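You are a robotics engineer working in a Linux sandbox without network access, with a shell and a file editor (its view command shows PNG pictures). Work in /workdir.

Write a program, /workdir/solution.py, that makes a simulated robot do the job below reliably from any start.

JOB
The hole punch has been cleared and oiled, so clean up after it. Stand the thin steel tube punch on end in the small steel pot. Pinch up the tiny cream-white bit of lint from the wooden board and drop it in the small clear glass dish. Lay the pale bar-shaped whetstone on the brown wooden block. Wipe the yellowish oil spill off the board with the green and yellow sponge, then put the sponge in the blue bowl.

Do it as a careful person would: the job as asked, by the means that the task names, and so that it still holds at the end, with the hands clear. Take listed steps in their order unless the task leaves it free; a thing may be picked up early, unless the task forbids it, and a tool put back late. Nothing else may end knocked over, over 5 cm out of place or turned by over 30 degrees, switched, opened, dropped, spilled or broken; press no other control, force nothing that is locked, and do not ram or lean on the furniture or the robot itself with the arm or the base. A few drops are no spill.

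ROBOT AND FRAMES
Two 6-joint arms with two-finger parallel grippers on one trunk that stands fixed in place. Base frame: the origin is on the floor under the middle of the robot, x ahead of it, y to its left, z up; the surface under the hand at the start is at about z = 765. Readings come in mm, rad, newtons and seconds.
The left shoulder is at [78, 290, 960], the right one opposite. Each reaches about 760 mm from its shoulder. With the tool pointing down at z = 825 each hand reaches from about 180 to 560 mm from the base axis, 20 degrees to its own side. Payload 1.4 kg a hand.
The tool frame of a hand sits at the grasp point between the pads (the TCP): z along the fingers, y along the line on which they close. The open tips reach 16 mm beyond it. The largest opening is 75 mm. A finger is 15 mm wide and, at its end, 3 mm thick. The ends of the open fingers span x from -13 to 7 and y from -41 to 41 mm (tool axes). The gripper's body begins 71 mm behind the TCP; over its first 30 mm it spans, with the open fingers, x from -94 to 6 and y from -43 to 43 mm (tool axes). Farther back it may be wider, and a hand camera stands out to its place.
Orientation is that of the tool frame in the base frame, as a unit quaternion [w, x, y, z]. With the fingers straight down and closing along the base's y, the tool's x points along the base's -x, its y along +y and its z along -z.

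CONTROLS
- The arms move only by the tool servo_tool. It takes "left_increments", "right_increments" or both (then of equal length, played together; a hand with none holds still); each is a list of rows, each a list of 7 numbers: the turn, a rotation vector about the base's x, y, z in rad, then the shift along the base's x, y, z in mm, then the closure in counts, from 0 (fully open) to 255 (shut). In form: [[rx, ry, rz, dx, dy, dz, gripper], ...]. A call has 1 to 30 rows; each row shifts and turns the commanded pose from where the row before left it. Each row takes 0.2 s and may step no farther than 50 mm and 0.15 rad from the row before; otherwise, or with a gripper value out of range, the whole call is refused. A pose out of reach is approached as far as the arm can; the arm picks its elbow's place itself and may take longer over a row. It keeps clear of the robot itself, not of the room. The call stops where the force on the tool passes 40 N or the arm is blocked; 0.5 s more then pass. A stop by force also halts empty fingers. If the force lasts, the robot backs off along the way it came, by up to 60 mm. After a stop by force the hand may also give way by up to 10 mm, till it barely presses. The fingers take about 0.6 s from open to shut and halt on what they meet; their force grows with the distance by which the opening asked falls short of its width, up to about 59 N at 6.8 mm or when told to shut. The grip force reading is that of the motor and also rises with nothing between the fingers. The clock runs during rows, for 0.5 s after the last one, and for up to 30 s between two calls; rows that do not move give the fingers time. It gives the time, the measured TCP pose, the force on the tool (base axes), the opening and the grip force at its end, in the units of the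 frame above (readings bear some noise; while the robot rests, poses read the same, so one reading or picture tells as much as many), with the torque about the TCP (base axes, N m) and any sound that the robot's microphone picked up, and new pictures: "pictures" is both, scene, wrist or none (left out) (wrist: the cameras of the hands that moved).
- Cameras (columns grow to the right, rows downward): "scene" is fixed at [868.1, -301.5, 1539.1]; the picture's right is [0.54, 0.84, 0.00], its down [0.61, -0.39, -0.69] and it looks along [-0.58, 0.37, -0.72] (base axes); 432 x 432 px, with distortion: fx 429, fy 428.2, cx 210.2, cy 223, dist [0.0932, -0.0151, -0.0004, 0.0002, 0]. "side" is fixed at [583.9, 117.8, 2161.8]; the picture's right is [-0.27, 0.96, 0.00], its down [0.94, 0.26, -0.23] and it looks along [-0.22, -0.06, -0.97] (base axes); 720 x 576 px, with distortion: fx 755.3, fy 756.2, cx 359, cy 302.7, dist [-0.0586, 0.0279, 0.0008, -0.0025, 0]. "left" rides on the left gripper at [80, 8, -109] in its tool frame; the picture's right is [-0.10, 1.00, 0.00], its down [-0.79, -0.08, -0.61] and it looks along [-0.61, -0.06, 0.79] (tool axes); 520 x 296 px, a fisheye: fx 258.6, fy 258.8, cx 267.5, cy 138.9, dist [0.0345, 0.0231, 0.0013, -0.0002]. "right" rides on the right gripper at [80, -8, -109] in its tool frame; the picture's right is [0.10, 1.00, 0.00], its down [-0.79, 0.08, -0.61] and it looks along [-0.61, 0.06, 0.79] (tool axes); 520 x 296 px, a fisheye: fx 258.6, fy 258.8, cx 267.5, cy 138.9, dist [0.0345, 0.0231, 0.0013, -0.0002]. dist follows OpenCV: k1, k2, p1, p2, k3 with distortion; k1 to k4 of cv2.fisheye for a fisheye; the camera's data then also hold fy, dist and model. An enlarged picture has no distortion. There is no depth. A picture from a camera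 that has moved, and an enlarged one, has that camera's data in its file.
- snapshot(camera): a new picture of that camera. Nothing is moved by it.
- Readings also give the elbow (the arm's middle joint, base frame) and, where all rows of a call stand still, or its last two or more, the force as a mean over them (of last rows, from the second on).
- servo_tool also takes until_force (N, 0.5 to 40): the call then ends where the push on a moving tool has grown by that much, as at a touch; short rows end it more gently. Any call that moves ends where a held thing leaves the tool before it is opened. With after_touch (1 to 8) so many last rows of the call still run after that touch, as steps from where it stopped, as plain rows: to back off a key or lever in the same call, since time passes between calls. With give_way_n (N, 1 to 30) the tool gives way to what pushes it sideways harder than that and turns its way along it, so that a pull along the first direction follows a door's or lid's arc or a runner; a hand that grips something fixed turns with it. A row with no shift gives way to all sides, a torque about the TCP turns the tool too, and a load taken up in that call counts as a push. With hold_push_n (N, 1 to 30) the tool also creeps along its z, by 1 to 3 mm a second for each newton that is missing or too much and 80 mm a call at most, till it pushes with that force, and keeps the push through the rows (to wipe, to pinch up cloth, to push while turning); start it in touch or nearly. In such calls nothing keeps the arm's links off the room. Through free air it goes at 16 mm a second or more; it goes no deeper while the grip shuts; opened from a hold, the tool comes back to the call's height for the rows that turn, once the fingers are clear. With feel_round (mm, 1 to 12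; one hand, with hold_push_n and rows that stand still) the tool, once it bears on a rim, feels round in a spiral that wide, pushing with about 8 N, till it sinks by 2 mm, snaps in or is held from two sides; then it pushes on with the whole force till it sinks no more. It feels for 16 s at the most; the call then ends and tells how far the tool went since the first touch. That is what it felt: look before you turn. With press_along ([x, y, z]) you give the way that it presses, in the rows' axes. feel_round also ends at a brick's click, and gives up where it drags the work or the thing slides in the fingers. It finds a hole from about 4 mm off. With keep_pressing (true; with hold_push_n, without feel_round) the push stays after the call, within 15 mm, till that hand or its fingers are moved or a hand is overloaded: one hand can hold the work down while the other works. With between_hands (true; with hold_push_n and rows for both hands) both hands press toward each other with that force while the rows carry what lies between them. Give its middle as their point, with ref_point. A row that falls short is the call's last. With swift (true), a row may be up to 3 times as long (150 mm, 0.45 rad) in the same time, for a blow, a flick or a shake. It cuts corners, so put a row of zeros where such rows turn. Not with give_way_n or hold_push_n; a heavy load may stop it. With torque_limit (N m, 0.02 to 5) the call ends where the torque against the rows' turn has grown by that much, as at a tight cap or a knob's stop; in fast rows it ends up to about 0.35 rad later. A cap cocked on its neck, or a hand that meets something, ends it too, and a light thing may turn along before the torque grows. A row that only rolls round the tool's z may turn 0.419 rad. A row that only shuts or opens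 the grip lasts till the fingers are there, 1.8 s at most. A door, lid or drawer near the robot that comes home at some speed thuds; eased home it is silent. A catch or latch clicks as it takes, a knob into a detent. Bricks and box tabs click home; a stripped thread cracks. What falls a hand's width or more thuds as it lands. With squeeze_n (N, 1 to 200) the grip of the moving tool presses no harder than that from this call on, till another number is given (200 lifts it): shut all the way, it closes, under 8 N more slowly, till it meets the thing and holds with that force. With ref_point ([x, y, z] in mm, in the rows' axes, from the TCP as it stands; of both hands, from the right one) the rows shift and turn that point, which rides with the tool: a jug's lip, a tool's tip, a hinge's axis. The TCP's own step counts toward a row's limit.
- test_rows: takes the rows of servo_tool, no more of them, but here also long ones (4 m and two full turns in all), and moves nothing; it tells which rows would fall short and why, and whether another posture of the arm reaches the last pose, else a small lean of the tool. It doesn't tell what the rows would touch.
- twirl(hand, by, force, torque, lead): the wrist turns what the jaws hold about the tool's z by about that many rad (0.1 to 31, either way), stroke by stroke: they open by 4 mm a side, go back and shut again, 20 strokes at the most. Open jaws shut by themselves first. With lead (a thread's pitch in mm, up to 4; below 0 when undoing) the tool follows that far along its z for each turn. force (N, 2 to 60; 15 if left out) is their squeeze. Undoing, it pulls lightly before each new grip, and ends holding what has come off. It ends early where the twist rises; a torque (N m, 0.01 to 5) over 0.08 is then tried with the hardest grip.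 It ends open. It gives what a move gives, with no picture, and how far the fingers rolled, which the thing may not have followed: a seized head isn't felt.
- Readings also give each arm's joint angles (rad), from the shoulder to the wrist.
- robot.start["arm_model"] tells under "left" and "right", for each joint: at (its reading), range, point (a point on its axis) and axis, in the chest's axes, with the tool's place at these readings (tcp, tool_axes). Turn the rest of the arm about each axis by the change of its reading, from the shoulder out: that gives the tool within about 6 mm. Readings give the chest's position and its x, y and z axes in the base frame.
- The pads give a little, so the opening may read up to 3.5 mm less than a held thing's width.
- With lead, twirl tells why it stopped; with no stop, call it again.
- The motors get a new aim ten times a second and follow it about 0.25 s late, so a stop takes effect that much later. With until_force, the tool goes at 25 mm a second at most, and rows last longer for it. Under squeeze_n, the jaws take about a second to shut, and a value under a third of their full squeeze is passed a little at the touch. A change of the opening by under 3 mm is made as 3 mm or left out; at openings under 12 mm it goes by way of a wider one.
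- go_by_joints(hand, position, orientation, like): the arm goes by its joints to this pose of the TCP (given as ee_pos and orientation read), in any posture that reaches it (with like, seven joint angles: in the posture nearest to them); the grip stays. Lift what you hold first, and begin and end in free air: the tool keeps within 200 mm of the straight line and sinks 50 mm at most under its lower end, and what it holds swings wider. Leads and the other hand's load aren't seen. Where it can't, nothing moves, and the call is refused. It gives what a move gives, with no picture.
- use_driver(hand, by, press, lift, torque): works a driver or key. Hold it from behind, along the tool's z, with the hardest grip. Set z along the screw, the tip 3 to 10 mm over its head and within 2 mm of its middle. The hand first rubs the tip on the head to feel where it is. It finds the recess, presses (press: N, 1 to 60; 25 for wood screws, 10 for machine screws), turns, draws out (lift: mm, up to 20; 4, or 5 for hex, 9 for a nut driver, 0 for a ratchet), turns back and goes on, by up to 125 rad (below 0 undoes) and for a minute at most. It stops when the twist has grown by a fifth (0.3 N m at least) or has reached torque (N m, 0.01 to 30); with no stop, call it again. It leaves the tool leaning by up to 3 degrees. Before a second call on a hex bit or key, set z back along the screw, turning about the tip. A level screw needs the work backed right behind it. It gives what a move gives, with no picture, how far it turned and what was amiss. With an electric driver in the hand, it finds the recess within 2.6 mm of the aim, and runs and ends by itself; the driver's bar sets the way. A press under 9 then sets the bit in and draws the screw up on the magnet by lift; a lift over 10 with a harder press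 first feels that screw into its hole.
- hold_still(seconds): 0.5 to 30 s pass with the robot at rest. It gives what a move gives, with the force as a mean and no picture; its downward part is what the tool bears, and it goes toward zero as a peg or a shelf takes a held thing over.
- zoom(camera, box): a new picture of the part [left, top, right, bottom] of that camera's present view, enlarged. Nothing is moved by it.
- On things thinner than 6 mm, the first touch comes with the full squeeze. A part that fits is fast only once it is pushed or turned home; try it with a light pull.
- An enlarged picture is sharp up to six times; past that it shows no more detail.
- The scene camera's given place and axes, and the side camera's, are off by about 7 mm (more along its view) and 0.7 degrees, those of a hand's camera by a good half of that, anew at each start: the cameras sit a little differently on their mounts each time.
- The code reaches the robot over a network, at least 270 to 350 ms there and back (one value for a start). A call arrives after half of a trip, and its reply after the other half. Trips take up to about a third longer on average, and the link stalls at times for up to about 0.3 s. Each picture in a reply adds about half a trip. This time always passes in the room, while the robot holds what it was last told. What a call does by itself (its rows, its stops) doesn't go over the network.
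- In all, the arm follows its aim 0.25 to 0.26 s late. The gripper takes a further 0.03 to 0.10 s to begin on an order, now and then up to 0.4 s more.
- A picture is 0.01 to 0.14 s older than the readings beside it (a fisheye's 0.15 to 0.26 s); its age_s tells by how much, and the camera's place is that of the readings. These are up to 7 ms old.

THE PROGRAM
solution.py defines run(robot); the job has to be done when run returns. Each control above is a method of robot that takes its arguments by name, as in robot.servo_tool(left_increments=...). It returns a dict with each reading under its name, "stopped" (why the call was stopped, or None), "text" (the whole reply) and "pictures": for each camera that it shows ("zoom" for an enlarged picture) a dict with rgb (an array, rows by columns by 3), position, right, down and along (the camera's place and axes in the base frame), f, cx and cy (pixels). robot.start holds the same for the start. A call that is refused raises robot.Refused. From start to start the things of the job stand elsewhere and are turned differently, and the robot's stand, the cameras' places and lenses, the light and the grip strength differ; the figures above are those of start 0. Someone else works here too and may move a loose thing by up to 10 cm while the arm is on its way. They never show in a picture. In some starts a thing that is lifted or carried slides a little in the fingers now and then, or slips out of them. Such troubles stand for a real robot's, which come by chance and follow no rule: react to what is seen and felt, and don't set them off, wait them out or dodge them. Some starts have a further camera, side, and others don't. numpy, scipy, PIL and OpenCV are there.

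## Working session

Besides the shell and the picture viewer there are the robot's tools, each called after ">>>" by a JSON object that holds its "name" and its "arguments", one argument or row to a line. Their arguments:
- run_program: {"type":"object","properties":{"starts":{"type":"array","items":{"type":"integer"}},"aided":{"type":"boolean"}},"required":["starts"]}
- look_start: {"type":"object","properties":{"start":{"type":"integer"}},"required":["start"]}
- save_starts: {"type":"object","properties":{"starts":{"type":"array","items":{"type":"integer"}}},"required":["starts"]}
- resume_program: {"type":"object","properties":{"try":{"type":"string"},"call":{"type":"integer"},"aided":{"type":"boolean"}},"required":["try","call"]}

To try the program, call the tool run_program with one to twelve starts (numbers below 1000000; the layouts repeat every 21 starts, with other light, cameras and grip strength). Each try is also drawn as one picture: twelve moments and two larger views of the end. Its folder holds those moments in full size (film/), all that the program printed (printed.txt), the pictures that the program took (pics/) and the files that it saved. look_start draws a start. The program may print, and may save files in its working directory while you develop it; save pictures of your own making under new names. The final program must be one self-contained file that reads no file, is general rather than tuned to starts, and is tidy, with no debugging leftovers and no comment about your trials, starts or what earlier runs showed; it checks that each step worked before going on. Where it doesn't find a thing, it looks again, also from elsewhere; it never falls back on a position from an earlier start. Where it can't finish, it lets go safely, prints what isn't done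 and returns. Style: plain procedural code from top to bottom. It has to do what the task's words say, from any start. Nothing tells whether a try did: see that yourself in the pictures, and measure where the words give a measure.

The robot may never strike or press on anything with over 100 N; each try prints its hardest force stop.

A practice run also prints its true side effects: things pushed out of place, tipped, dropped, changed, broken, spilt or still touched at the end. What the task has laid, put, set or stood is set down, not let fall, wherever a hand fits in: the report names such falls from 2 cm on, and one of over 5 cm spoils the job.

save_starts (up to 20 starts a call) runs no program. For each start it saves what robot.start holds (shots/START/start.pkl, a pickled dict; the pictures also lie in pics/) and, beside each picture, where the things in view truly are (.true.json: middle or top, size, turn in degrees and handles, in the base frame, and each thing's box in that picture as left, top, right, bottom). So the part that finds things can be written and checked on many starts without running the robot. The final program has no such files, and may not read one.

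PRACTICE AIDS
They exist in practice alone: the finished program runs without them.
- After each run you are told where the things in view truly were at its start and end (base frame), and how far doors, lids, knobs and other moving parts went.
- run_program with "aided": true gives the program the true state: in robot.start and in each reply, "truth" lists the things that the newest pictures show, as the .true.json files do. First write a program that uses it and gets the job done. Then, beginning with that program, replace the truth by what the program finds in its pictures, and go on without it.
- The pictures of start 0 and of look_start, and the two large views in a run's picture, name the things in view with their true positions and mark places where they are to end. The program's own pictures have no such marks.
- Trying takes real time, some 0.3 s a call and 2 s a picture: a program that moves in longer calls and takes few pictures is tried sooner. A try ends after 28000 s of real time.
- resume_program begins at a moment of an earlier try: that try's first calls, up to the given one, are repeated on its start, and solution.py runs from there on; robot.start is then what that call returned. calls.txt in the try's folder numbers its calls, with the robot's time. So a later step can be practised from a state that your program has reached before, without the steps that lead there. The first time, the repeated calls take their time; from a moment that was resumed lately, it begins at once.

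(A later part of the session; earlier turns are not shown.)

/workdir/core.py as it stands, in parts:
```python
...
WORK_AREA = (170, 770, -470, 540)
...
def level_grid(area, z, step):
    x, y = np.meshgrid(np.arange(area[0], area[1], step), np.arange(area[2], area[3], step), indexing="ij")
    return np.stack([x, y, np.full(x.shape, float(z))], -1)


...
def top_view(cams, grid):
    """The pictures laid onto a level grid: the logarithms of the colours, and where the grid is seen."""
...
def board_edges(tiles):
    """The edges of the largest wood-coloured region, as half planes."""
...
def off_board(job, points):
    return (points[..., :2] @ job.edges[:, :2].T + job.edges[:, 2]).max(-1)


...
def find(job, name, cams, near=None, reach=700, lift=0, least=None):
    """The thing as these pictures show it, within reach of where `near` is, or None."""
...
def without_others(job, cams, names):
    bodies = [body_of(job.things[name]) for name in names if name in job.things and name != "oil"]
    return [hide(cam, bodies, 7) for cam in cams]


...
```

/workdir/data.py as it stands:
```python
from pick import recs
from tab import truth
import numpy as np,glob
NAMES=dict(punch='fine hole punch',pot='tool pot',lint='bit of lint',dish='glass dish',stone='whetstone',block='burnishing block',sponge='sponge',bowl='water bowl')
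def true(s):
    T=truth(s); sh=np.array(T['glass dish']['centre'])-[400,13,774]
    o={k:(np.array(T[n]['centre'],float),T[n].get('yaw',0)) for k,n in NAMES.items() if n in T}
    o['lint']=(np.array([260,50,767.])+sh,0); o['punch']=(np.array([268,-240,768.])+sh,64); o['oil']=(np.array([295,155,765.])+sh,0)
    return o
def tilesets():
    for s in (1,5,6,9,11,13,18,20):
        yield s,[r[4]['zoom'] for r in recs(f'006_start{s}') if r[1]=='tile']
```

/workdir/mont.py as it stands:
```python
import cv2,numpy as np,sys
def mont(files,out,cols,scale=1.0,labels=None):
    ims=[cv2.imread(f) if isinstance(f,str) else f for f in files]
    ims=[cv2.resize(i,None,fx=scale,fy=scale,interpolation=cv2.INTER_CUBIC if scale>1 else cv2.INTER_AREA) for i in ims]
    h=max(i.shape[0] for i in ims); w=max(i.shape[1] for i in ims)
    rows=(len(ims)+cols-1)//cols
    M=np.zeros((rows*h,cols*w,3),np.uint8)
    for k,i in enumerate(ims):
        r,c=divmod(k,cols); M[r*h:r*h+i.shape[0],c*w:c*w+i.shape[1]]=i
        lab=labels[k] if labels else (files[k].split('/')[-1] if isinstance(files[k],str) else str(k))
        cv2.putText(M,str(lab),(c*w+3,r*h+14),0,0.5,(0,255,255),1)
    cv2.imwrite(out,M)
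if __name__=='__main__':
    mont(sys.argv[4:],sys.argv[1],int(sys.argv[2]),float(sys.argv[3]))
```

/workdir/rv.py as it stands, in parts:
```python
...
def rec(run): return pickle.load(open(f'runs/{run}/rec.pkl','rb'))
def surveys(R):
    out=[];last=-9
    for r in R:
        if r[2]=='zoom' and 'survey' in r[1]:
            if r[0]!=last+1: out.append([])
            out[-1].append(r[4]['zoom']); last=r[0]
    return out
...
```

```bash
cd /workdir; sed -n 740,1076p core.py; cat shim.py
```

```text
def seems_moved(job, arm, name):
    """Look at the thing from where the hand is, and tell whether it seems to have left its place on the map.

    A thing that the hand hides may seem so as well; once it has been looked at afresh, its place is trusted.
    """
    old = job.things[name]
    close = without_others(job, [hand_picture(job, arm)], plainer_than(job, name))
    new = name in SEEN_CLOSE and find(job, name, close, old, 12, 0, SEEN_CLOSE[name])
    if new and abs(new.yaw - old.yaw) < 25:
        job.things[name] = new
        return False
    if name in job.doubted or is_where_mapped(job, old, scene_pictures(job, around(old.top, 150), 480)):
        return False
    job.doubted.add(name)
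    return True


def keep_map(job):
    """Let the present map be the old one, with which later maps are compared."""
    job.old_tiles = job.tiles
    job.old_things.update(job.things)


def has_moved(job, name):
    return np.linalg.norm(job.things[name].top - job.old_things[name].top) > 10


# ---------------------------------------------------------------- planning

def strain(job, arm, poses, rise, points, skip):
    """The cost of each pose: out of reach there or `rise` above, nearly stretched out, or close to things."""
    places, axes = (np.array(part) for part in zip(*poses))
    q, miss = inverse(arm, np.vstack([places, places + rise * UP]), np.vstack([axes, axes]))
    cost = 2 * miss.clip(0, 50) + 5 * (0.95 - q[:, 2]).clip(0) + 5 * (abs(q[:, 5]) - 1.6).clip(0)
    gap = clearance(job, points, places, axes, skip)
    return cost.reshape(2, -1).max(0) + 0.06 * (25 - gap).clip(0) + 0.4 * (5 - gap).clip(0)


def grasp_pose(thing, turn, pitch, shift):
    how = HANDLING[thing.name]
    axes = facing(thing.yaw + turn, pitch)
    return np.r_[thing.top[:2], BOARD + how.level] + shift * unit(thing.yaw + turn) - how.pad * axes[:, 2], axes


def as_load(thing, place, axes):
    """The thing as the hand holds it at this pose: its points, and the one that is to go to the goal."""
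    heading = np.degrees(np.arctan2(-axes[0, 1], axes[1, 1]))
    anchor = np.r_[thing.top[:2], BOARD]
    if thing.name == "punch":
        anchor += 3 * UP - 17 * unit(heading)
    anchor = (anchor - place) @ axes
    return SimpleNamespace(name=thing.name, points=(body_of(thing) - place) @ axes - [0, anchor[1], 0],
                           anchor=anchor * [1, 0, 1], pitch=np.degrees(np.arctan2(axes[:, 2] @ unit(heading), -axes[2, 2])),
                           taken=(place, axes))


def release_pose(job, arm, load):
    """The best pose in which to let go of the load at its goal, and its cost."""
    how = HANDLING[load.name]
    goal = job.things[how.goal]
    pitches = {"punch": (55, 48), "lint": (10, 20, 30, 40, 50), "stone": (load.pitch,),
               "sponge": (load.pitch, load.pitch + 10, load.pitch + 20, load.pitch - 10)}[load.name]
    offsets = {"punch": (6,), "stone": (0, -7, -14, -21)}.get(load.name, (0,))
    ahead = bearing(arm, goal.top)
    poses, costs = [], []
    for swing, pitch, offset in itertools.product(range(-45, 46, 9), pitches, offsets):
        axes = facing(ahead + swing, pitch)
        poses.append((np.r_[goal.top[:2], BOARD + how.rest] + offset * unit(ahead) - axes @ load.anchor, axes))
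        askew = abs(unit(ahead + swing) @ unit(goal.yaw + 90)) if load.name == "stone" else 0
        costs.append(0.005 * abs(swing) + 0.05 * abs(pitch - pitches[0]) + 0.1 * abs(offset - offsets[0]) + 0.4 * askew)
    costs += strain(job, arm, poses, how.rise, tool_points(arm, how.release, load), (load.name, how.goal))
    return poses[costs.argmin()], costs.min()


def choose_grasp(job, name):
    """The arm and the grasp with which the thing is best taken and brought to its goal.

    The hands take turns at the lint: a crumb that does not hold one way round may hold the other.
    """
    thing, how = job.things[name], HANDLING[name]
    turns = range(-360, 361, 15 if name == "lint" else 180)
    options = []
    for arm in job.arms:
        grasps = [g for g in itertools.product(turns, how.pitches, how.shifts) if abs(thing.yaw + g[0]) <= 110]
        costs = strain(job, arm, [grasp_pose(thing, *g) for g in grasps], 40, tool_points(arm, how.opening, None), (name,))
        for (turn, pitch, shift), cost in zip(grasps, costs):
            cost += (0.025 if name == "stone" else 0.08) * abs(pitch - how.pitches[0]) + 0.1 * abs(shift - how.shifts[0])
            cost += name == "lint" and arm is job.last_arm
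            options.append((cost + 0.005 * abs(thing.yaw + turn - bearing(arm, thing.top)), arm, (turn, pitch, shift)))
    best = (25, None, None)
    for cost, arm, grasp in sorted(options, key=lambda option: option[0])[:60]:
        if cost < best[0]:
            cost += release_pose(job, arm, as_load(thing, *grasp_pose(thing, *grasp)))[1]
            best = min(best, (cost, arm, grasp), key=lambda option: option[0])
    if best[1] is None:
        raise Setback(f"the {name} or the {how.goal} is out of reach")
    return best[1:]


# ---------------------------------------------------------------- the steps

def pick_up(job, name):
    """Take the thing and lift it off the board; returns the arm that holds it."""
    how = HANDLING[name]
    arm, grasp = choose_grasp(job, name)
    for approach, height in ((travel, 90), (move, 40)):
        place, axes = grasp_pose(job.things[name], *grasp)
        approach(job, arm, place + height * UP, axes)
        if seems_moved(job, arm, name):
            raise Setback(f"the {name} seems to have been moved")
    place, axes = grasp_pose(job.things[name], *grasp)
    arm.opening = how.opening
    if how.pad:
        lower(job, arm, place, axes, (22, 10))
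        touch_down(job, arm, place, axes)
    else:
        lower(job, arm, place, axes, (30, 14, 0))
        if pose(job, arm)[0][2] > place[2] + 9:
            raise Setback(f"the fingers do not go down beside the {name}")
    job.last_arm = arm
    grip(job, arm, 0, squeeze_n=how.squeeze)
    if not how.widths[0] <= job.now[arm.side + "_width"] <= how.widths[1]:
        raise Setback(f"the {name} is not between the fingers")
    place, axes = pose(job, arm)
    arm.load = as_load(job.things[name], place, axes)
    lift(job, arm, place[2] + 35, 12)
    return arm


def let_go(job, arm, opening):
    """Open the fingers and draw them back."""
    arm.load = None
    grip(job, arm, opening)
    place, axes = pose(job, arm)
    move(job, arm, place - 45 * axes[:, 2] + 20 * UP, axes, 15)
    arm.opening = 75


def look_again(job, arm, name):
    """Carry the load back to where it was taken, and find its goal anew."""
    place, axes = arm.load.taken
    travel(job, arm, place + 35 * UP, axes)
    job.tiles = scene_pictures(job, WORK_AREA, 330)
    old = job.things.pop(name)
    others = [other for other in plainer_than(job, name) if other != arm.load.name]
    new = find_again(job, old, without_others(job, job.tiles, others), 140)
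    if not new or new.score < 0.8 * old.score:
        raise Setback(f"the {name} is not plain to see")
    job.things[name] = new
    if has_moved(job, name):
        keep_map(job)


def put_down(job, arm):
    """Bring the load over its goal, lower it and let go."""
    name, how = arm.load.name, HANDLING[arm.load.name]
    while True:
        (place, axes), cost = release_pose(job, arm, arm.load)
        if cost > 25:
            raise Setback(f"the {how.goal} is out of reach")
        entry = place - how.slant * unit(bearing(arm, place))
        back = (arm.load.taken[0] - place) * [1, 1, 0]
        travel(job, arm, entry + back * min(1, how.aside / np.linalg.norm(back)) + (how.rise + 8) * UP, axes)
        if not seems_moved(job, arm, how.goal):
            break
        look_again(job, arm, how.goal)
    if how.weight:
        lay_down(job, arm, place, axes, how.rise)
        if abs(pose(job, arm)[0][2] - place[2]) > 15:
            raise Setback(f"the {name} does not come to rest on the {how.goal}")
    else:
        lower(job, arm, entry, axes, [how.rise])
        hand_picture(job, arm)
        lower(job, arm, entry, axes, [how.rise / 2])
        move(job, arm, place, axes, 8)
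    let_go(job, arm, how.release)
    job.things[name] = moved_to(job.things[name], job.things[how.goal].top)


def oil_spots(job, cams):
    """The square millimetres of the spill that still have the colour of oil, and the share of it that is in view."""
    spill = job.things["oil"].top
    grid = level_grid(around(spill, 130), BOARD, 1)
    view, seen = top_view(without_others(job, cams, ["bowl"]), grid)
    distance = np.linalg.norm(grid - spill, axis=-1)
    if not seen.any():
        return np.zeros((0, 3)), 0
    colour = blur(tint("oil", against_board(view, seen, off_board(job, grid) < 0, 150)), 1.5)
    seen &= cv2.dilate(colour, np.ones((11, 11))) < 2.5
    return grid[seen & (colour > 0.55) & (distance < 50)], seen[distance < 42].mean()


def is_clean(spots, in_view):
    return len(spots) < 12 and in_view > 0.8


def wipe(job, arm):
    """Rub the sponge over the spill, there and back, until the scene camera shows no more oil."""
    centre = job.things["oil"].top
    eye = job.robot.start["pictures"]["scene"]["position"]
    away = (centre - eye) * [1, 1, 0] / np.linalg.norm((centre - eye)[:2])
    points = tool_points(arm, job.now[arm.side + "_width"], arm.load)
    for _ in range(5):
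        ways = []
        for swing, side in itertools.product(range(-60, 61, 15), (1, -1)):
            heading = bearing(arm, centre) + swing
            axes = facing(heading, arm.load.pitch)
            spots = np.array([centre + u * unit(heading) + side * v * unit(heading + 90)
                              for u, v in ((-13, 68), (-13, -55), (13, -55), (13, 55))])
            poses = [(spot - axes @ arm.load.anchor, axes) for spot in spots]
            cost = strain(job, arm, poses, 30, points, ("sponge",)).max() + 0.1 * (off_board(job, spots) + 50).clip(0).max()
            ways.append((cost + 0.004 * abs(swing), [place for place, _ in poses], axes))
        _, places, axes = min(ways, key=lambda way: way[0])
        travel(job, arm, places[0] + 25 * UP, axes)
        lower(job, arm, places[0], axes, (8,))
        move(job, arm, places[0] - 5 * UP, axes, 6)
        steps = [np.r_[0, 0, 0, (b - a) / n] for a, b, n in zip(places, places[1:], (12, 3, 11)) for _ in range(n)]
        servo(job, arm, steps, hold_push_n=5, press_along=[0, 0, -1])
        move(job, arm, pose(job, arm)[0] + 30 * UP, axes, 12)
        for height in (90, 140):
            travel(job, arm, job.things["oil"].top + 25 * away + height * UP - axes @ arm.load.anchor, axes)
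            left, in_view = oil_spots(job, scene_pictures(job, around(job.things["oil"].top, 110), 480))
            if in_view > 0.95:
                break
        if is_clean(left, in_view):
            job.done.add("oil")
            return
        centre = left.mean(0) if len(left) else centre


def put_back(job, arm):
    """Bring the load down where it was taken or, if there is no getting there, where the hand is."""
    place, axes = arm.load.taken
    for last_resort in (False, False, True):
        try:
            if last_resort:
                place = np.r_[pose(job, arm)[0][:2], place[2]]
            else:
                travel(job, arm, place + 30 * UP, axes)
            return lay_down(job, arm, place, axes, 20)
        except Setback as trouble:
            print("While putting back:", trouble)
            if not arm.load:
                return


def recover(job, name):
    """After a setback: put back what a hand still holds, and get the fingers open and off the board."""
    for arm in job.arms:
        if arm.load:
            put_back(job, arm)
        try:
            if arm.opening < 75 or pose(job, arm)[0][2] < BOARD + 80:
                width = job.now[arm.side + "_width"]
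                let_go(job, arm, arm.opening or np.clip(width + 15, HANDLING[name].release, 75))
        except Setback as trouble:
            print("While drawing back:", trouble)


def inside_of(job, name, level):
    """A fine grid at a level in the pot or dish, each spot's distance from its middle, and how far it has slid."""
    first, top = job.old_things[name].top, job.things[name].top
    narrow, wide = (level_grid(around(place, half), BOARD + level, 0.6) for place, half in ((first, 31), (top, 43)))
    before, after = top_view(job.old_tiles, narrow)[0].mean(2), top_view(job.tiles, wide)[0].mean(2)
    fit = cv2.matchTemplate(*(blur(view, 0.8) - blur(view, 4) for view in (after, before)), cv2.TM_CCOEFF_NORMED)
    slid = wide[np.unravel_index(fit.argmax(), fit.shape)] - narrow[0, 0]
    return wide, np.linalg.norm((wide - first - slid)[..., :2], axis=-1), slid


def is_in_place(job, name):
    """Whether the thing was brought near its goal and the map shows it in or on it; if so, both are noted as done."""
    goal = job.things.get(HANDLING[name].goal)
    if goal is None or name not in job.things:
        return False
    if outside(goal.name, goal.yaw, *(job.things[name].top - goal.top)[:2]) > 40:
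        return False
    shifted = name != "stone" and find(job, goal.name, job.tiles, goal, 120, 0, 0.65 * goal.score)
    if shifted and np.linalg.norm(shifted.top - goal.top) > 25:
        goal = job.things[goal.name] = shifted
    if name == "punch":
        grid, distance, slid = inside_of(job, "pot", SHAPES["pot"][0])
        shows = (novelty(job, grid, slid)[distance < 26] > 0.15).sum() > 42
        thing = shows and SimpleNamespace(name="pot", top=goal.top + 35 * UP, yaw=0)
    elif name == "lint":
        grid, distance, slid = inside_of(job, "dish", 9)
        thing = new_speck(job, grid, distance < 19, slid)
    else:
        lift, least, spare = (22, 0.4, -9) if name == "stone" else (19, 0.3, -30)
        thing = find(job, name, job.tiles, goal, 45, lift, least)
        if thing and outside(goal.name, goal.yaw, *(thing.top - goal.top)[:2]) > spare:
            thing = None
    if thing:
        job.things[name] = thing
        job.done |= {name, HANDLING[name].goal}
    return bool(thing)


def run(robot):
    job = SimpleNamespace(robot=robot, now=robot.start, things={}, old_things={}, done=set(), doubted=set(), edges=None,
                          arms=[make_arm(robot.start, side) for side in ("left", "right")], last_arm=None)
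    survey(job)
    job.now, parked = robot.start, job.now
    for arm in job.arms:
        hand_picture(job, arm, robot.start["pictures"][arm.side])
    job.now = parked
    for name, how in HANDLING.items():
        for attempt in range(8):
            try:
                find_all(job)
                to_wipe = name == "sponge" and "oil" not in job.done
                for needed in [how.goal, name] + ["oil"] * to_wipe:
                    if needed not in job.things:
                        search(job, needed)
                if attempt == 0 or has_moved(job, how.goal):
                    keep_map(job)
                arm = pick_up(job, name)
                if to_wipe:
                    wipe(job, arm)
                try:
                    put_down(job, arm)
                except Setback as trouble:
                    if not arm.load or how.goal not in job.things:
                        raise
                    print(f"Second try at putting the {name} down: {trouble}")
                    put_down(job, arm)
            except (Setback, robot.Refused) as trouble:
                print(f"Setback with the {name}: {trouble}")
                recover(job, name)
            survey(job)
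            if is_in_place(job, name):
                break
    undone = [f"the {name} is not at the {how.goal}" for name, how in HANDLING.items() if name not in job.done]
    if "oil" not in job.things or not is_clean(*oil_spots(job, job.tiles)):
        undone.append("the oil is not wiped up")
    print("Not done: " + "; ".join(undone) if undone else "All done.")


# ---- development shim
import pickle as _pk, sys as _sys, time as _time, traceback as _tb
_LOG = open('log.txt', 'w'); _REC = []; _N = [0]; _T = {}; _J = []
np.set_printoptions(suppress=True, linewidth=250, precision=1)
_NAMES = {'fine hole punch': 'punch', 'tool pot': 'pot', 'bit of lint': 'lint', 'glass dish': 'dish', 'whetstone': 'stone', 'burnishing block': 'block', 'sponge': 'sponge', 'water bowl': 'bowl'}
def _log(*a): print(*a, file=_LOG, flush=True)
def _stack():
    f = _sys._getframe(2); n = []
    while f and f.f_code.co_name != 'run':
        if not f.f_code.co_name.startswith(('_', '<')) and f.f_code.co_name not in ('servo', 'move'): n.append(f.f_code.co_name)
        f = f.f_back
    return '/'.join(n[::-1])
class _Robot:
    def __init__(s, r): s.r = r; s.start = r.start; s.Refused = r.Refused
    def __getattr__(s, name):
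        def _call(**k):
            r = getattr(s.r, name)(**k); _N[0] += 1; where = _stack()
            _REC.append((_N[0], where, name, {a: b for a, b in r.items() if a != 'pictures'}, r.get('pictures'), k))
            if name == 'servo_tool':
                h = 'left' if 'left_increments' in k else 'right'; rows = np.array(k[h + '_increments'])
                R = Rotation.from_quat(np.roll(r[h + '_orientation'], -1)).as_matrix()
                e = Rotation.from_matrix(R @ np.diag([-1., 1, -1])).as_euler('ZYX', degrees=True) * [1, -1, 1]
                x = [l[:110] for l in r['text'].split('\n') if not l.startswith(('left_', 'right_', 'chest', 't:', 'left joints', 'right joints', 'stops so'))]
                _log(_N[0], where, h[0], f"t{r['t']}", len(rows), 'd', rows[:, 3:6].sum(0).round(), 'p', np.round(r[h + '_ee_pos']), e.round(), 'el', round(r[h + '_joint angles'][3], 2), 'F', np.round(r[h + '_contact_force']), 'w', r[h + '_width'], x or '')
            for t in r.get('truth') or []:
                n = _NAMES.get(t['name'])
                if n and (n not in _T or np.linalg.norm(np.array(t['centre']) - _T[n]) > 1.5):
                    _T[n] = np.array(t['centre']); _log('   TRUE', _N[0], n, t['centre'], 'yaw', t.get('yaw'), 'tilt', t.get('tilt'), t.get('foot_top_z'))
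            return r
        return _call
def _wrap(name, show):
    f = globals()[name]
    def _g(*a, **k):
        r = f(*a, **k); t = show(a, r)
        if t: _log('  ', name, t)
        return r
    globals()[name] = _g
_wrap('register', lambda a, r: 'FAIL' if r is None else f'{r[:3]} {np.degrees(r[3:])}')
_wrap('find', lambda a, r: f'{a[1]} {"w" if a[2] and a[2][0].get("model") == "fisheye" else "s"} ' + (f'{r.top} {r.yaw:.0f} s{r.score:.2f}' if r else 'none'))
_wrap('choose_grasp', lambda a, r: f'{r[0].side} {r[1]}')
_wrap('oil_spots', lambda a, r: f'{len(r[0])} {r[1]:.2f}')
_wrap('is_in_place', lambda a, r: f'{a[1]} {r} cpu {_time.process_time():.0f}')
_wrap('is_where_mapped', lambda a, r: f'{a[1].name} {r}')
_wrap('recover', lambda a, r: 'done')
_mv = move
def move(job, arm, place, axes, *a, **k):
    if not _J: _J.append(job)
    try: _mv(job, arm, place, axes, *a, **k)
    finally:
        p, R = pose(job, arm); _LOG.seek(_LOG.tell() - 1); _log(' | to', place.round(), 'err', (p - place).round(), round(np.degrees(np.linalg.norm(turn_between(axes, R))), 1))
move.__name__ = '_move'
_run = run
def run(robot):
    _REC.append((0, 'start', 'start', {a: b for a, b in robot.start.items() if a != 'pictures'}, robot.start['pictures'], {}))
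    try: _run(_Robot(robot))
    except Exception: _log(_tb.format_exc()); raise
    finally: _pk.dump(_REC, open('rec.pkl', 'wb'))
```

```bash
cd /workdir; cat core.py shim.py > solution.py; python -c "import solution" ; rm -f log.txt
```

```text
(no output)
```

>>> {"name": "run_program", "arguments": {
  "starts": [102,93,88,135,149,131],
  "aided": true
}}

```text
start 102: the program ran to its end; ended at 277 s after 145 calls; force stops 0; side effects: none; picture: runs/030_start102/film.png
truly, at the start (base frame, mm): fine hole punch middle [368.0, -240.0, 768.0], turned 64.0 degrees; tool pot middle [511.0, -217.0, 790.0], turned -17.0 degrees; glass dish middle [500.0, 13.0, 774.0], turned -90.0 degrees; whetstone middle [599.0, 130.0, 788.0], turned 0.0 degrees; burnishing block middle [636.0, -95.0, 776.0], turned -9.0 degrees; sponge middle [326.0, 261.0, 781.0]; water bowl middle [570.0, 236.0, 793.0], turned -178.0 degrees
truly, at the end (base frame, mm): fine hole punch middle [527.0, -214.0, 807.0], turned 7.0 degrees; tool pot middle [511.0, -217.0, 790.0], turned -17.0 degrees; bit of lint middle [503.0, 11.0, 773.0], turned -78.0 degrees; glass dish middle [500.0, 13.0, 774.0], turned -90.0 degrees; whetstone middle [634.0, -101.0, 809.0], turned -36.0 degrees; burnishing block middle [636.0, -95.0, 776.0], turned -9.0 degrees; sponge middle [571.0, 236.0, 799.0]; water bowl middle [570.0, 236.0, 793.0], turned -178.0 degrees; stitched belt middle [415.0, -470.0, 775.0], its own corners [[394.0, 16.0, 766.0], [350.0, -966.0, 770.0], [466.0, -743.0, 779.0], [429.0, -316.0, 766.0]], 100% lying open; belt blank middle [488.0, -565.0, 734.0], its own corners [[911.0, -564.0, 771.0], [273.0, -566.0, 758.0], [276.0, -485.0, 464.0],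 [912.0, -582.0, 772.0]], 100% lying open; belt blank middle [451.0, -648.0, 716.0], its own corners [[719.0, -498.0, 785.0], [224.0, -608.0, 366.0], [632.0, -718.0, 777.0], [700.0, -708.0, 778.0]], 99% lying open; belt blank middle [474.0, -607.0, 721.0], its own corners [[900.0, -584.0, 773.0], [240.0, -567.0, 418.0], [245.0, -618.0, 715.0], [470.0, -631.0, 779.0]], 100% lying open; belt blank middle [494.0, -557.0, 728.0], its own corners [[847.0, -530.0, 768.0], [247.0, -535.0, 436.0], [266.0, -583.0, 751.0], [936.0, -554.0, 770.0]], 100% lying open; belt blank middle [498.0, -621.0, 730.0], its own corners [[915.0, -594.0, 772.0], [232.0, -584.0, 436.0], [230.0, -634.0, 670.0], [400.0, -658.0, 782.0]], 100% lying open; belt blank middle [495.0, -591.0, 724.0], its own corners [[948.0, -605.0, 771.0], [260.0, -516.0, 409.0], [253.0, -532.0, 406.0], [587.0, -618.0, 779.0]], 100% lying open; belt blank middle [499.0, -584.0, 731.0], its own corners [[925.0, -572.0, 770.0], [276.0, -478.0, 482.0], [269.0, -577.0, 671.0], [808.0, -606.0, 767.0]], 100% lying open
truly, parts that move: spark wheel turns from 0 (shut) to 360 (open) degrees: -0 at the start, -0 to -0 on the way, -0 at the end; gas lever slides from 0 (shut) to 3 (open) mm: -0 at the start, -0 to -0 on the way, -0 at the end
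All done.

start 93: the program ran to its end; ended at 270 s after 133 calls; force stops 0; side effects: none; picture: runs/030_start93/film.png
truly, at the start (base frame, mm): fine hole punch middle [368.0, -290.0, 768.0], turned 64.0 degrees; tool pot middle [611.0, -233.0, 793.0], turned -69.0 degrees; glass dish middle [500.0, -37.0, 774.0], turned -90.0 degrees; whetstone middle [599.0, 80.0, 788.0], turned 0.0 degrees; burnishing block middle [613.0, -115.0, 776.0], turned -144.0 degrees; sponge middle [352.0, 279.0, 781.0]; water bowl middle [598.0, 275.0, 793.0], turned -159.0 degrees; cobbler's hammer middle [501.0, -448.0, 778.0], turned 46.0 degrees; looped strap middle [604.0, -332.0, 774.0], its own corners [[254.0, -258.0, 761.0], [485.0, -631.0, 791.0], [766.0, -377.0, 765.0], [755.0, -215.0, 766.0]], 96% lying open
truly, at the end (base frame, mm): fine hole punch middle [632.0, -239.0, 808.0], turned -41.0 degrees; tool pot middle [612.0, -232.0, 793.0], turned -68.0 degrees; glass dish middle [500.0, -36.0, 774.0], turned -89.0 degrees; whetstone middle [615.0, -110.0, 809.0], turned 26.0 degrees; burnishing block middle [613.0, -115.0, 776.0], turned -144.0 degrees; sponge middle [600.0, 275.0, 799.0]; water bowl middle [598.0, 275.0, 793.0], turned -159.0 degrees; stitched belt middle [415.0, -520.0, 775.0], its own corners [[394.0, -34.0, 766.0], [350.0, -1016.0, 770.0], [466.0, -793.0, 779.0], [429.0, -366.0, 766.0]], 100% lying open; brown paper middle [420.0, 751.0, 769.0], its own corners [[348.0, 810.0, 774.0], [388.0, 676.0, 780.0], [478.0, 687.0, 785.0], [463.0, 835.0, 774.0]], 100% lying open; belt blank middle [488.0, -615.0, 734.0], its own corners [[911.0, -614.0, 771.0], [273.0, -616.0, 758.0], [276.0, -535.0, 464.0], [912.0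, -632.0, 772.0]], 100% lying open; belt blank middle [494.0, -607.0, 728.0], its own corners [[847.0, -580.0, 768.0], [247.0, -585.0, 436.0], [266.0, -633.0, 751.0], [936.0, -604.0, 770.0]], 100% lying open; belt blank middle [474.0, -657.0, 721.0], its own corners [[900.0, -634.0, 773.0], [240.0, -617.0, 418.0], [245.0, -668.0, 715.0], [470.0, -681.0, 779.0]], 100% lying open; belt blank middle [451.0, -698.0, 716.0], its own corners [[718.0, -548.0, 785.0], [224.0, -658.0, 366.0], [632.0, -768.0, 777.0], [700.0, -758.0, 778.0]], 99% lying open; belt blank middle [509.0, -572.0, 726.0], its own corners [[627.0, -539.0, 781.0], [461.0, -604.0, 797.0], [289.0, -529.0, 424.0], [961.0, -578.0, 764.0]], 100% lying open; belt blank middle [506.0, -609.0, 737.0], its own corners [[919.0, -587.0, 766.0], [295.0, -559.0, 505.0], [295.0, -577.0, 502.0], [679.0, -624.0, 767.0]], 100% lying open; belt blank middle [499.0, -634.0, 731.0], its own corners [[925.0, -622.0, 770.0], [276.0, -528.0, 482.0], [269.0, -627.0, 671.0], [808.0, -656.0, 767.0]], 100% lying open
truly, parts that move: spark wheel turns from 0 (shut) to 360 (open) degrees: -0 at the start, -0 to -0 on the way, -0 at the end; gas lever slides from 0 (shut) to 3 (open) mm: -0 at the start, -0 to -0 on the way, -0 at the end
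All done.

start 88: the program ran to its end; ended at 292 s after 166 calls; force stops 0; side effects: none; picture: runs/030_start88/film.png
truly, at the start (base frame, mm): fine hole punch middle [368.0, -240.0, 768.0], turned 64.0 degrees; tool pot middle [636.0, -212.0, 790.0], turned -137.0 degrees; glass dish middle [500.0, 13.0, 774.0], turned -90.0 degrees; whetstone middle [599.0, 130.0, 788.0], turned 0.0 degrees; burnishing block middle [666.0, -61.0, 776.0], turned -104.0 degrees; sponge middle [403.0, 272.0, 781.0]; water bowl middle [601.0, 286.0, 793.0], turned -26.0 degrees; cobbler's hammer middle [501.0, -398.0, 778.0], turned 46.0 degrees
truly, at the end (base frame, mm): fine hole punch middle [639.0, -209.0, 808.0], turned 172.0 degrees; tool pot middle [634.0, -212.0, 790.0], turned -136.0 degrees; glass dish middle [500.0, 13.0, 774.0], turned -90.0 degrees; whetstone middle [666.0, -60.0, 809.0], turned -33.0 degrees; burnishing block middle [666.0, -61.0, 776.0], turned -104.0 degrees; sponge middle [602.0, 286.0, 800.0]; water bowl middle [601.0, 286.0, 793.0], turned -26.0 degrees; stitched belt middle [415.0, -470.0, 775.0], its own corners [[394.0, 16.0, 766.0], [350.0, -966.0, 770.0], [466.0, -743.0, 779.0], [429.0, -316.0, 766.0]], 100% lying open; belt blank middle [488.0, -565.0, 734.0], its own corners [[911.0, -564.0, 771.0], [273.0, -566.0, 758.0], [276.0, -485.0, 464.0], [912.0, -582.0, 772.0]], 100% lying open; belt blank middle [474.0, -607.0, 721.0], its own corners [[900.0, -584.0, 773.0], [240.0, -567.0, 418.0], [245.0, -618.0, 715.0], [470.0, -631.0, 779.0]], 100% lying open; belt blank middle [494.0, -557.0, 728.0], its own corners [[847.0, -530.0, 768.0], [247.0, -535.0, 436.0], [266.0, -583.0, 751.0], [936.0,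 -554.0, 770.0]], 100% lying open; belt blank middle [451.0, -648.0, 716.0], its own corners [[719.0, -498.0, 785.0], [224.0, -608.0, 366.0], [632.0, -718.0, 777.0], [700.0, -708.0, 778.0]], 99% lying open; belt blank middle [498.0, -621.0, 730.0], its own corners [[915.0, -594.0, 772.0], [232.0, -584.0, 436.0], [230.0, -634.0, 670.0], [400.0, -658.0, 782.0]], 100% lying open; belt blank middle [499.0, -584.0, 731.0], its own corners [[925.0, -572.0, 770.0], [276.0, -478.0, 482.0], [269.0, -577.0, 671.0], [808.0, -606.0, 767.0]], 100% lying open; belt blank middle [495.0, -591.0, 724.0], its own corners [[948.0, -605.0, 771.0], [260.0, -516.0, 409.0], [253.0, -532.0, 406.0], [587.0, -618.0, 779.0]], 100% lying open; belt blank middle [506.0, -559.0, 737.0], its own corners [[919.0, -537.0, 766.0], [295.0, -509.0, 505.0], [295.0, -527.0, 502.0], [679.0, -574.0, 767.0]], 100% lying open
truly, parts that move: spark wheel turns from 0 (shut) to 360 (open) degrees: -0 at the start, -0 to -0 on the way, -0 at the end; gas lever slides from 0 (shut) to 3 (open) mm: -0 at the start, -0 to -0 on the way, -0 at the end
All done.

start 135: the program ran to its end; ended at 316 s after 148 calls; force stops 0; side effects: none; picture: runs/030_start135/film.png
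truly, at the start (base frame, mm): fine hole punch middle [368.0, -290.0, 768.0], turned 64.0 degrees; tool pot middle [611.0, -233.0, 793.0], turned -69.0 degrees; glass dish middle [500.0, -37.0, 774.0], turned -90.0 degrees; whetstone middle [599.0, 80.0, 788.0], turned 0.0 degrees; burnishing block middle [613.0, -115.0, 776.0], turned -144.0 degrees; sponge middle [352.0, 279.0, 781.0]; water bowl middle [598.0, 275.0, 793.0], turned -159.0 degrees
truly, at the end (base frame, mm): fine hole punch middle [631.0, -240.0, 808.0], turned -47.0 degrees; tool pot middle [611.0, -233.0, 793.0], turned -69.0 degrees; glass dish middle [500.0, -37.0, 774.0], turned -90.0 degrees; whetstone middle [616.0, -106.0, 809.0], turned 28.0 degrees; burnishing block middle [613.0, -115.0, 776.0], turned -144.0 degrees; sponge middle [600.0, 275.0, 799.0]; water bowl middle [598.0, 275.0, 793.0], turned -159.0 degrees; stitched belt middle [415.0, -520.0, 775.0], its own corners [[394.0, -34.0, 766.0], [350.0, -1016.0, 770.0], [466.0, -793.0, 779.0], [429.0, -366.0, 766.0]], 100% lying open; belt blank middle [488.0, -615.0, 734.0], its own corners [[911.0, -614.0, 771.0], [273.0, -616.0, 758.0], [276.0, -535.0, 464.0], [912.0, -632.0, 772.0]], 100% lying open; belt blank middle [494.0, -607.0, 728.0], its own corners [[847.0, -580.0, 768.0], [247.0, -585.0, 436.0], [266.0, -633.0, 751.0], [936.0, -604.0, 770.0]], 100% lying open; belt blank middle [474.0, -657.0, 721.0], its own corners [[900.0, -634.0, 773.0], [240.0, -617.0, 418.0], [245.0, -668.0, 715.0], [470.0, -681.0, 779.0]], 100% lying open; belt blank middle [451.0, -698.0, 716.0], its own corners [[718.0, -548.0, 785.0], [224.0, -658.0, 366.0], [632.0, -768.0, 777.0], [700.0, -758.0, 778.0]], 99% lying open; belt blank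 middle [499.0, -634.0, 731.0], its own corners [[925.0, -622.0, 770.0], [276.0, -528.0, 482.0], [269.0, -627.0, 671.0], [808.0, -656.0, 767.0]], 100% lying open; belt blank middle [495.0, -641.0, 724.0], its own corners [[948.0, -655.0, 771.0], [260.0, -566.0, 409.0], [253.0, -582.0, 406.0], [587.0, -668.0, 779.0]], 100% lying open; belt blank middle [506.0, -609.0, 737.0], its own corners [[919.0, -587.0, 766.0], [295.0, -559.0, 505.0], [295.0, -577.0, 502.0], [679.0, -624.0, 767.0]], 100% lying open; belt blank middle [509.0, -572.0, 726.0], its own corners [[627.0, -539.0, 781.0], [461.0, -604.0, 797.0], [289.0, -529.0, 424.0], [961.0, -578.0, 764.0]], 100% lying open
truly, parts that move: spark wheel turns from 0 (shut) to 360 (open) degrees: -0 at the start, -0 to -0 on the way, -0 at the end; gas lever slides from 0 (shut) to 3 (open) mm: -0 at the start, -0 to -0 on the way, -0 at the end
Setback with the stone: the fingers do not go down beside the stone
All done.

start 149: the program ran to its end; ended at 399 s after 240 calls; force stops 0; side effects: none; picture: runs/030_start149/film.png
truly, at the start (base frame, mm): fine hole punch middle [368.0, -290.0, 768.0], turned 64.0 degrees; tool pot middle [592.0, -272.0, 790.0], turned 12.0 degrees; glass dish middle [500.0, -37.0, 774.0], turned -90.0 degrees; whetstone middle [599.0, 80.0, 788.0], turned 0.0 degrees; burnishing block middle [628.0, -141.0, 776.0], turned -16.0 degrees; sponge middle [360.0, 273.0, 781.0]; water bowl middle [544.0, 213.0, 793.0], turned -83.0 degrees; cobbler's hammer middle [501.0, -448.0, 778.0], turned 46.0 degrees; looped strap middle [609.0, -333.0, 773.0], its own corners [[260.0, -255.0, 763.0], [485.0, -631.0, 791.0], [766.0, -378.0, 765.0], [767.0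, -213.0, 766.0]], 96% lying open
truly, at the end (base frame, mm): fine hole punch middle [368.0, -290.0, 768.0], turned 64.0 degrees; tool pot middle [592.0, -272.0, 790.0], turned 12.0 degrees; bit of lint middle [503.0, -37.0, 773.0], turned -99.0 degrees; glass dish middle [500.0, -37.0, 774.0], turned -90.0 degrees; whetstone middle [623.0, -140.0, 809.0], turned -12.0 degrees; burnishing block middle [628.0, -141.0, 776.0], turned -16.0 degrees; sponge middle [545.0, 213.0, 800.0]; water bowl middle [544.0, 213.0, 793.0], turned -83.0 degrees; stitched belt middle [415.0, -520.0, 775.0], its own corners [[394.0, -34.0, 766.0], [350.0, -1016.0, 770.0], [466.0, -793.0, 779.0], [429.0, -366.0, 766.0]], 100% lying open; brown paper middle [420.0, 751.0, 769.0], its own corners [[348.0, 810.0, 774.0], [388.0, 676.0, 780.0], [478.0, 687.0, 785.0], [463.0, 835.0, 774.0]], 100% lying open; belt blank middle [488.0, -615.0, 734.0], its own corners [[911.0, -614.0, 771.0], [273.0, -616.0, 758.0], [276.0, -535.0, 464.0], [912.0, -632.0, 772.0]], 100% lying open; belt blank middle [494.0, -607.0, 728.0], its own corners [[847.0, -580.0, 768.0], [247.0, -585.0, 436.0], [266.0, -633.0, 751.0], [936.0, -604.0, 770.0]], 100% lying open; belt blank middle [474.0, -657.0, 721.0], its own corners [[900.0, -634.0, 773.0], [240.0, -617.0, 418.0], [245.0, -668.0, 715.0], [470.0, -681.0, 779.0]], 100% lying open; belt blank middle [451.0, -698.0, 716.0], its own corners [[718.0, -548.0, 785.0], [224.0, -658.0, 366.0], [632.0, -768.0, 777.0], [700.0, -758.0, 778.0]], 99% lying open; belt blank middle [509.0, -572.0, 726.0], its own corners [[627.0, -539.0, 781.0], [461.0, -604.0, 797.0], [289.0, -529.0, 424.0], [961.0, -578.0, 764.0]], 100% lying open; belt blank middle [506.0, -609.0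, 737.0], its own corners [[919.0, -587.0, 766.0], [295.0, -559.0, 505.0], [295.0, -577.0, 502.0], [679.0, -624.0, 767.0]], 100% lying open
truly, parts that move: spark wheel turns from 0 (shut) to 360 (open) degrees: -0 at the start, -0 to -0 on the way, -0 at the end; gas lever slides from 0 (shut) to 3 (open) mm: -0 at the start, -0 to -0 on the way, -0 at the end
Setback with the punch: the punch or the pot is out of reach
Setback with the punch: the punch or the pot is out of reach
Setback with the punch: the punch or the pot is out of reach
Setback with the punch: the punch or the pot is out of reach
Setback with the punch: the punch or the pot is out of reach
Setback with the punch: the punch or the pot is out of reach
Setback with the punch: the punch or the pot is out of reach
Setback with the punch: the punch or the pot is out of reach
Setback with the stone: the stone left the fingers
Not done: the punch is not at the pot

start 131: the program ran to its end; ended at 374 s after 183 calls; force stops 0; side effects: none; picture: runs/030_start131/film.png
truly, at the start (base frame, mm): fine hole punch middle [268.0, -290.0, 768.0], turned 64.0 degrees; tool pot middle [431.0, -184.0, 790.0], turned -89.0 degrees; glass dish middle [400.0, -37.0, 774.0], turned -90.0 degrees; whetstone middle [499.0, 80.0, 788.0], turned 0.0 degrees; burnishing block middle [570.0, -139.0, 776.0], turned -77.0 degrees; sponge middle [314.0, 246.0, 781.0]; water bowl middle [490.0, 227.0, 793.0], turned 142.0 degrees; looped strap middle [509.0, -333.0, 773.0], its own corners [[160.0, -255.0, 763.0], [385.0, -631.0, 791.0], [666.0, -378.0, 765.0], [667.0, -213.0, 766.0]], 96% lying open; cobbler's hammer middle [401.0, -448.0, 778.0], turned 46.0 degrees; oily skewer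 middle [620.0, -100.0, 766.0], turned -90.0 degrees
truly, at the end (base frame, mm): fine hole punch middle [447.0, -177.0, 808.0], turned 19.0 degrees; tool pot middle [431.0, -184.0, 790.0], turned -89.0 degrees; bit of lint middle [403.0, -37.0, 773.0], turned -84.0 degrees; glass dish middle [400.0, -37.0, 774.0], turned -90.0 degrees; whetstone middle [567.0, -136.0, 809.0], turned -58.0 degrees; burnishing block middle [570.0, -139.0, 776.0], turned -77.0 degrees; sponge middle [492.0, 226.0, 798.0]; water bowl middle [491.0, 227.0, 793.0], turned 142.0 degrees; stitched belt middle [315.0, -520.0, 775.0], its own corners [[294.0, -34.0, 766.0], [250.0, -1016.0, 770.0], [366.0, -793.0, 779.0], [329.0, -366.0, 766.0]], 100% lying open; belt blank middle [388.0, -615.0, 734.0], its own corners [[811.0, -614.0, 771.0], [173.0, -616.0, 758.0], [176.0, -535.0, 464.0], [812.0, -632.0, 772.0]], 100% lying open; belt blank middle [394.0, -607.0, 728.0], its own corners [[747.0, -580.0, 768.0], [147.0, -585.0, 436.0], [166.0, -633.0, 751.0], [836.0, -604.0, 770.0]], 100% lying open; belt blank middle [406.0, -609.0, 737.0], its own corners [[819.0, -587.0, 766.0], [195.0, -559.0, 505.0], [195.0, -577.0, 502.0], [579.0, -624.0, 767.0]], 100% lying open; belt blank middle [374.0, -657.0, 721.0], its own corners [[800.0, -634.0, 773.0], [140.0, -617.0, 418.0], [145.0, -668.0, 715.0], [370.0, -681.0, 779.0]], 100% lying open; belt blank middle [409.0, -572.0, 726.0], its own corners [[527.0, -539.0, 781.0], [361.0, -604.0, 797.0], [189.0, -529.0, 424.0], [861.0, -578.0, 764.0]], 100% lying open; belt blank middle [399.0, -634.0, 731.0], its own corners [[825.0, -622.0, 770.0], [176.0, -528.0, 482.0], [169.0, -627.0, 671.0], [708.0, -656.0, 767.0]], 100% lying open; cobbler's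 hammer middle [401.0, -448.0, 778.0], turned 46.0 degrees
truly, parts that move: spark wheel turns from 0 (shut) to 360 (open) degrees: -0 at the start, -0 to -0 on the way, -0 at the end; gas lever slides from 0 (shut) to 3 (open) mm: -0 at the start, -0 to -0 on the way, -0 at the end
Setback with the lint: the lint is not between the fingers
All done.
```

```bash
cd /workdir; cat lg.sh sm.sh; head -60 runs/030_start149/log.txt | cut -c1-220
```

```text
# lg.sh RUN from to [width]
awk -v a=$2 -v b=$3 '/^[0-9]/{n=$1} n>=a&&n<=b' runs/$1/log.txt | sed -E 's/ +/ /g; s/\[ /[/g; s/\.([] ])/\1/g; s/pick_up/pu/; s/put_down/pd/; s/ el [0-9.]+//' | cut -c1-${4:-170}
# sm.sh RUN from to : terse log
bash lg.sh $1 $2 $3 400 | grep -v "find .* none" | grep -v -E "^ find (${4:-bowl|sponge|block|stone|dish|oil|pot|lint|punch}) s" | sed -E 's/ t[0-9.]+ [0-9]+ d \[[^]]*\]//; s/ tilt ([0-9]+) \[[^]]*\]/ \1/; s/\.0//g; s/, / /g; s/; the commanded pose is now the measured one//; s/stopped in row/STOP/' | cut -c1-175
1 survey/park/travel l t3.6 14 d [-46. 418. -53.] p [207. 512. 960.] [55. 15.  0.] el 2.0 F [ 0. -2.  0.] w 75.0 
   TRUE 1 punch [368.0, -290.0, 768.0] yaw 64.0 tilt 30 [764.0, 772.0]
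   TRUE 1 pot [592.0, -272.0, 790.0] yaw 12.0 tilt 0 [765.0, 815.0]
   TRUE 1 dish [500.0, -37.0, 774.0] yaw -90.0 tilt 0 [765.0, 782.0]
   TRUE 1 stone [599.0, 80.0, 788.0] yaw 0.0 tilt 0 [765.0, 810.0]
   TRUE 1 block [628.0, -141.0, 776.0] yaw -16.0 tilt 0 [765.0, 787.0]
   TRUE 1 sponge [360.0, 273.0, 781.0] yaw None tilt None None
   TRUE 1 bowl [544.0, 213.0, 793.0] yaw -83.0 tilt 0 [765.0, 821.0] | to [209. 513. 960.] err [-2. -1.  0.] 0.4
2 survey/park/travel r t7.1 13 d [ -84. -354.  -53.] p [ 208. -510.  960.] [-55.  15.  -0.] el 2.02 F [-2.  3. -2.] w 75.0  | to [ 209. -513.  960.] err [-1.  3.  0.] 0.2
   TRUE 6 lint [360.0, 0.0, 767.0] yaw -90.0 tilt 6 [764.0, 769.0]
   register [-8.2  1.8  0.2] [-0.8 -1.8 -1.2]
   register [-4.1 -0.8  5.4] [-0.7  1.4  0.3]
   find bowl s [542. 218. 821.] 0 s0.84
   find sponge s [356.5 280.5 797. ] -21 s0.74
   find block s [ 625. -139.  787.] -16 s0.69
   find pot s [ 589. -271.  815.] 0 s0.87
   find stone s [598.  80. 810.] 2 s0.59
   find dish s [497.5 -35.  782. ] 0 s0.53
   find oil s [394.5 104.5 765. ] 0 s0.86
   find punch s [729.2 275.5 768. ] -90 s0.53
   find lint s [356.5   4.  768. ] 0 s0.58
   recover done
   is_in_place punch False cpu 26
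   find bowl s [542. 218. 821.] 0 s0.84
   find bowl s none
   find sponge s [356.5 281.5 797. ] -21 s0.73
   find sponge s none
   find block s [ 625. -139.  787.] -16 s0.68
   find block s none
   find pot s [ 589. -271.  815.] 0 s0.87
   find pot s none
   find stone s [598.  80. 810.] 2 s0.59
   find stone s none
   find dish s [497.  -34.2 782. ] 0 s0.52
   find dish s none
   find punch s [729.8 273.5 768. ] -90 s0.54
   find punch s none
   find lint s [356.5   4.  768. ] 0 s0.58
   find lint s none
   recover done
   is_in_place punch False cpu 37
   find bowl s [542. 218. 821.] 0 s0.84
   find bowl s none
   find sponge s [356.5 280.5 797. ] -21 s0.73
   find sponge s none
   find block s [ 625. -139.  787.] -16 s0.68
   find block s none
   find pot s [ 589. -271.  815.] 0 s0.87
   find pot s none
   find stone s [598.  80. 810.] 2 s0.59
   find stone s none
   find dish s [497.8 -34.8 782. ] 0 s0.54
   find dish s none
   find punch s [730.2 272.8 768. ] -90 s0.52
   find punch s none
   find lint s [356.5   4.  768. ] 0 s0.58
   find lint s none
   recover done
   is_in_place punch False cpu 47
   find bowl s [542. 218. 821.] 0 s0.84
```

```bash
cd /workdir; cat rv.py; cat fin.py; cat d8.py
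```

```text
import pickle,numpy as np
from core import *
from mont import mont
def rec(run): return pickle.load(open(f'runs/{run}/rec.pkl','rb'))
def surveys(R):
    out=[];last=-9
    for r in R:
        if r[2]=='zoom' and 'survey' in r[1]:
            if r[0]!=last+1: out.append([])
            out[-1].append(r[4]['zoom']); last=r[0]
    return out
def crop(T,p,z,h,n=200):
    v,_=top_view(T,level_grid((p[0]-h,p[0]+h,p[1]-h,p[1]+h),z,2*h/n)); return (np.exp(v)-10).clip(0,255).astype(np.uint8)[:n,:n,::-1].copy()
def pics(R,ns): 
    D={r[0]:r for r in R}; return [list(D[n][4].values())[0]['rgb'][...,::-1].copy() for n in ns]
# fin.py RUN... : crops of the goals from the last survey, placed by the truth
import sys
from rv import *
from data import true
rows=[]
for run in sys.argv[1:]:
    R=rec(run); S=surveys(R); A=S[0]; B=S[-1][-len(A):]
    job=SimpleNamespace(edges=board_edges(A),things={})
    for n in ('bowl','sponge','block','pot','stone','dish','oil'):
        t=find(job,n,without_others(job,A,list(job.things)),None,700,0,0.2)
        if t: job.things[n]=t
    T=job.things
    ims=[crop(B,T['pot'].top,815,50,150),crop(B,T['dish'].top,775,45,150),crop(B,T['block'].top,800,125,150),crop(A,T['oil'].top,765,85,150),crop(B,T['oil'].top,765,85,150),crop(B,T['bowl'].top,810,90,150)]
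    cv2.putText(ims[0],run,(3,145),0,0.45,(0,255,255),1)
    rows.append(np.hstack(ims))
cv2.imwrite('v/a.png',np.vstack(rows))
from core import *
from data import *
import pickle,time
st=pickle.load(open('shots/0/start.pkl','rb'))
for s in range(21):
    tr=true(s); T=truth(s); c=np.array(T['sponge']['corners']); e=max([c[1]-c[0],c[2]-c[1]],key=lambda v:np.hypot(v[0],v[1])); tr['sponge']=(tr['sponge'][0],np.degrees(np.arctan2(e[1],e[0])))
    things={n:SimpleNamespace(name=n,top=np.r_[p[:2],BOARD+SHAPES[n][0]],yaw=(y+90)%180-90,score=1) for n,(p,y) in tr.items()}
    job=SimpleNamespace(things=things,arms=[make_arm(st,h) for h in('left','right')]); job.last_arm=job.arms[1]; out=f'{s:2d} '; t=time.time()
    for n in HANDLING:
        try: arm,g=choose_grasp(job,n)
        except Setback as e: out+=f'{n} NONE | '; continue
        P=grasp_pose(things[n],*g); c0=strain(job,arm,[P],40,tool_points(arm,HANDLING[n].opening,None),(n,))[0]
        (p,R),c=release_pose(job,arm,as_load(things[n],*P)); q,m=inverse(arm,p[None],R[None])
        out+=f'{n} {arm.side[0]} h{things[n].yaw+g[0]:.0f} p{g[1]} s{g[2]} c{c0:.1f} > h{np.degrees(np.arctan2(-R[0,1],R[1,1])):.0f} p{np.degrees(np.arccos(-R[2,2])):.0f} e{q[0,2]:.2f} c{c:.1f} | '
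        if n=='stone': things[n].top=things['block'].top+45*UP; things[n].yaw=np.degrees(np.arctan2(-R[0,1],R[1,1]))
    print(out,f'{time.time()-t:.0f}s',flush=True)
```

```bash
cd /workdir; cat > d50.py <<'E'
from rv import *
R=rec('030_start149'); S=surveys(R); A=S[0]
v,seen=top_view(A,level_grid(WORK_AREA,768,1.0)); im=(np.exp(v)-10).clip(0,255).astype(np.uint8)[...,::-1].copy()
job=SimpleNamespace(edges=board_edges(A),things={})
g=level_grid(WORK_AREA,768,1.0); ob=off_board(job,g); im[abs(ob)<1]=(0,0,255)
cv2.circle(im,(275+470,729-170),45,(0,255,255),1); cv2.circle(im,(-290+470,368-170),45,(0,255,0),1)
cv2.imwrite('v/a.png',im)
for n in ('bowl','sponge','block','pot','stone','dish','oil'):
    job.things[n]=find(job,n,without_others(job,A,list(job.things)))
c=without_others(job,A,list(job.things))
print(find(job,'punch',c))
print(find(job,'punch',c,SimpleNamespace(top=np.array([368,-290,768.]),yaw=64),30,0,0.1))
E
python d50.py
```

```text
namespace(name='punch', top=array([729.25, 275.5 , 768.  ]), yaw=np.float64(-90.0), score=0.5318055152893066)
namespace(name='punch', top=array([ 361., -292.,  768.]), yaw=np.float64(64.0), score=0.5150749087333679)
```

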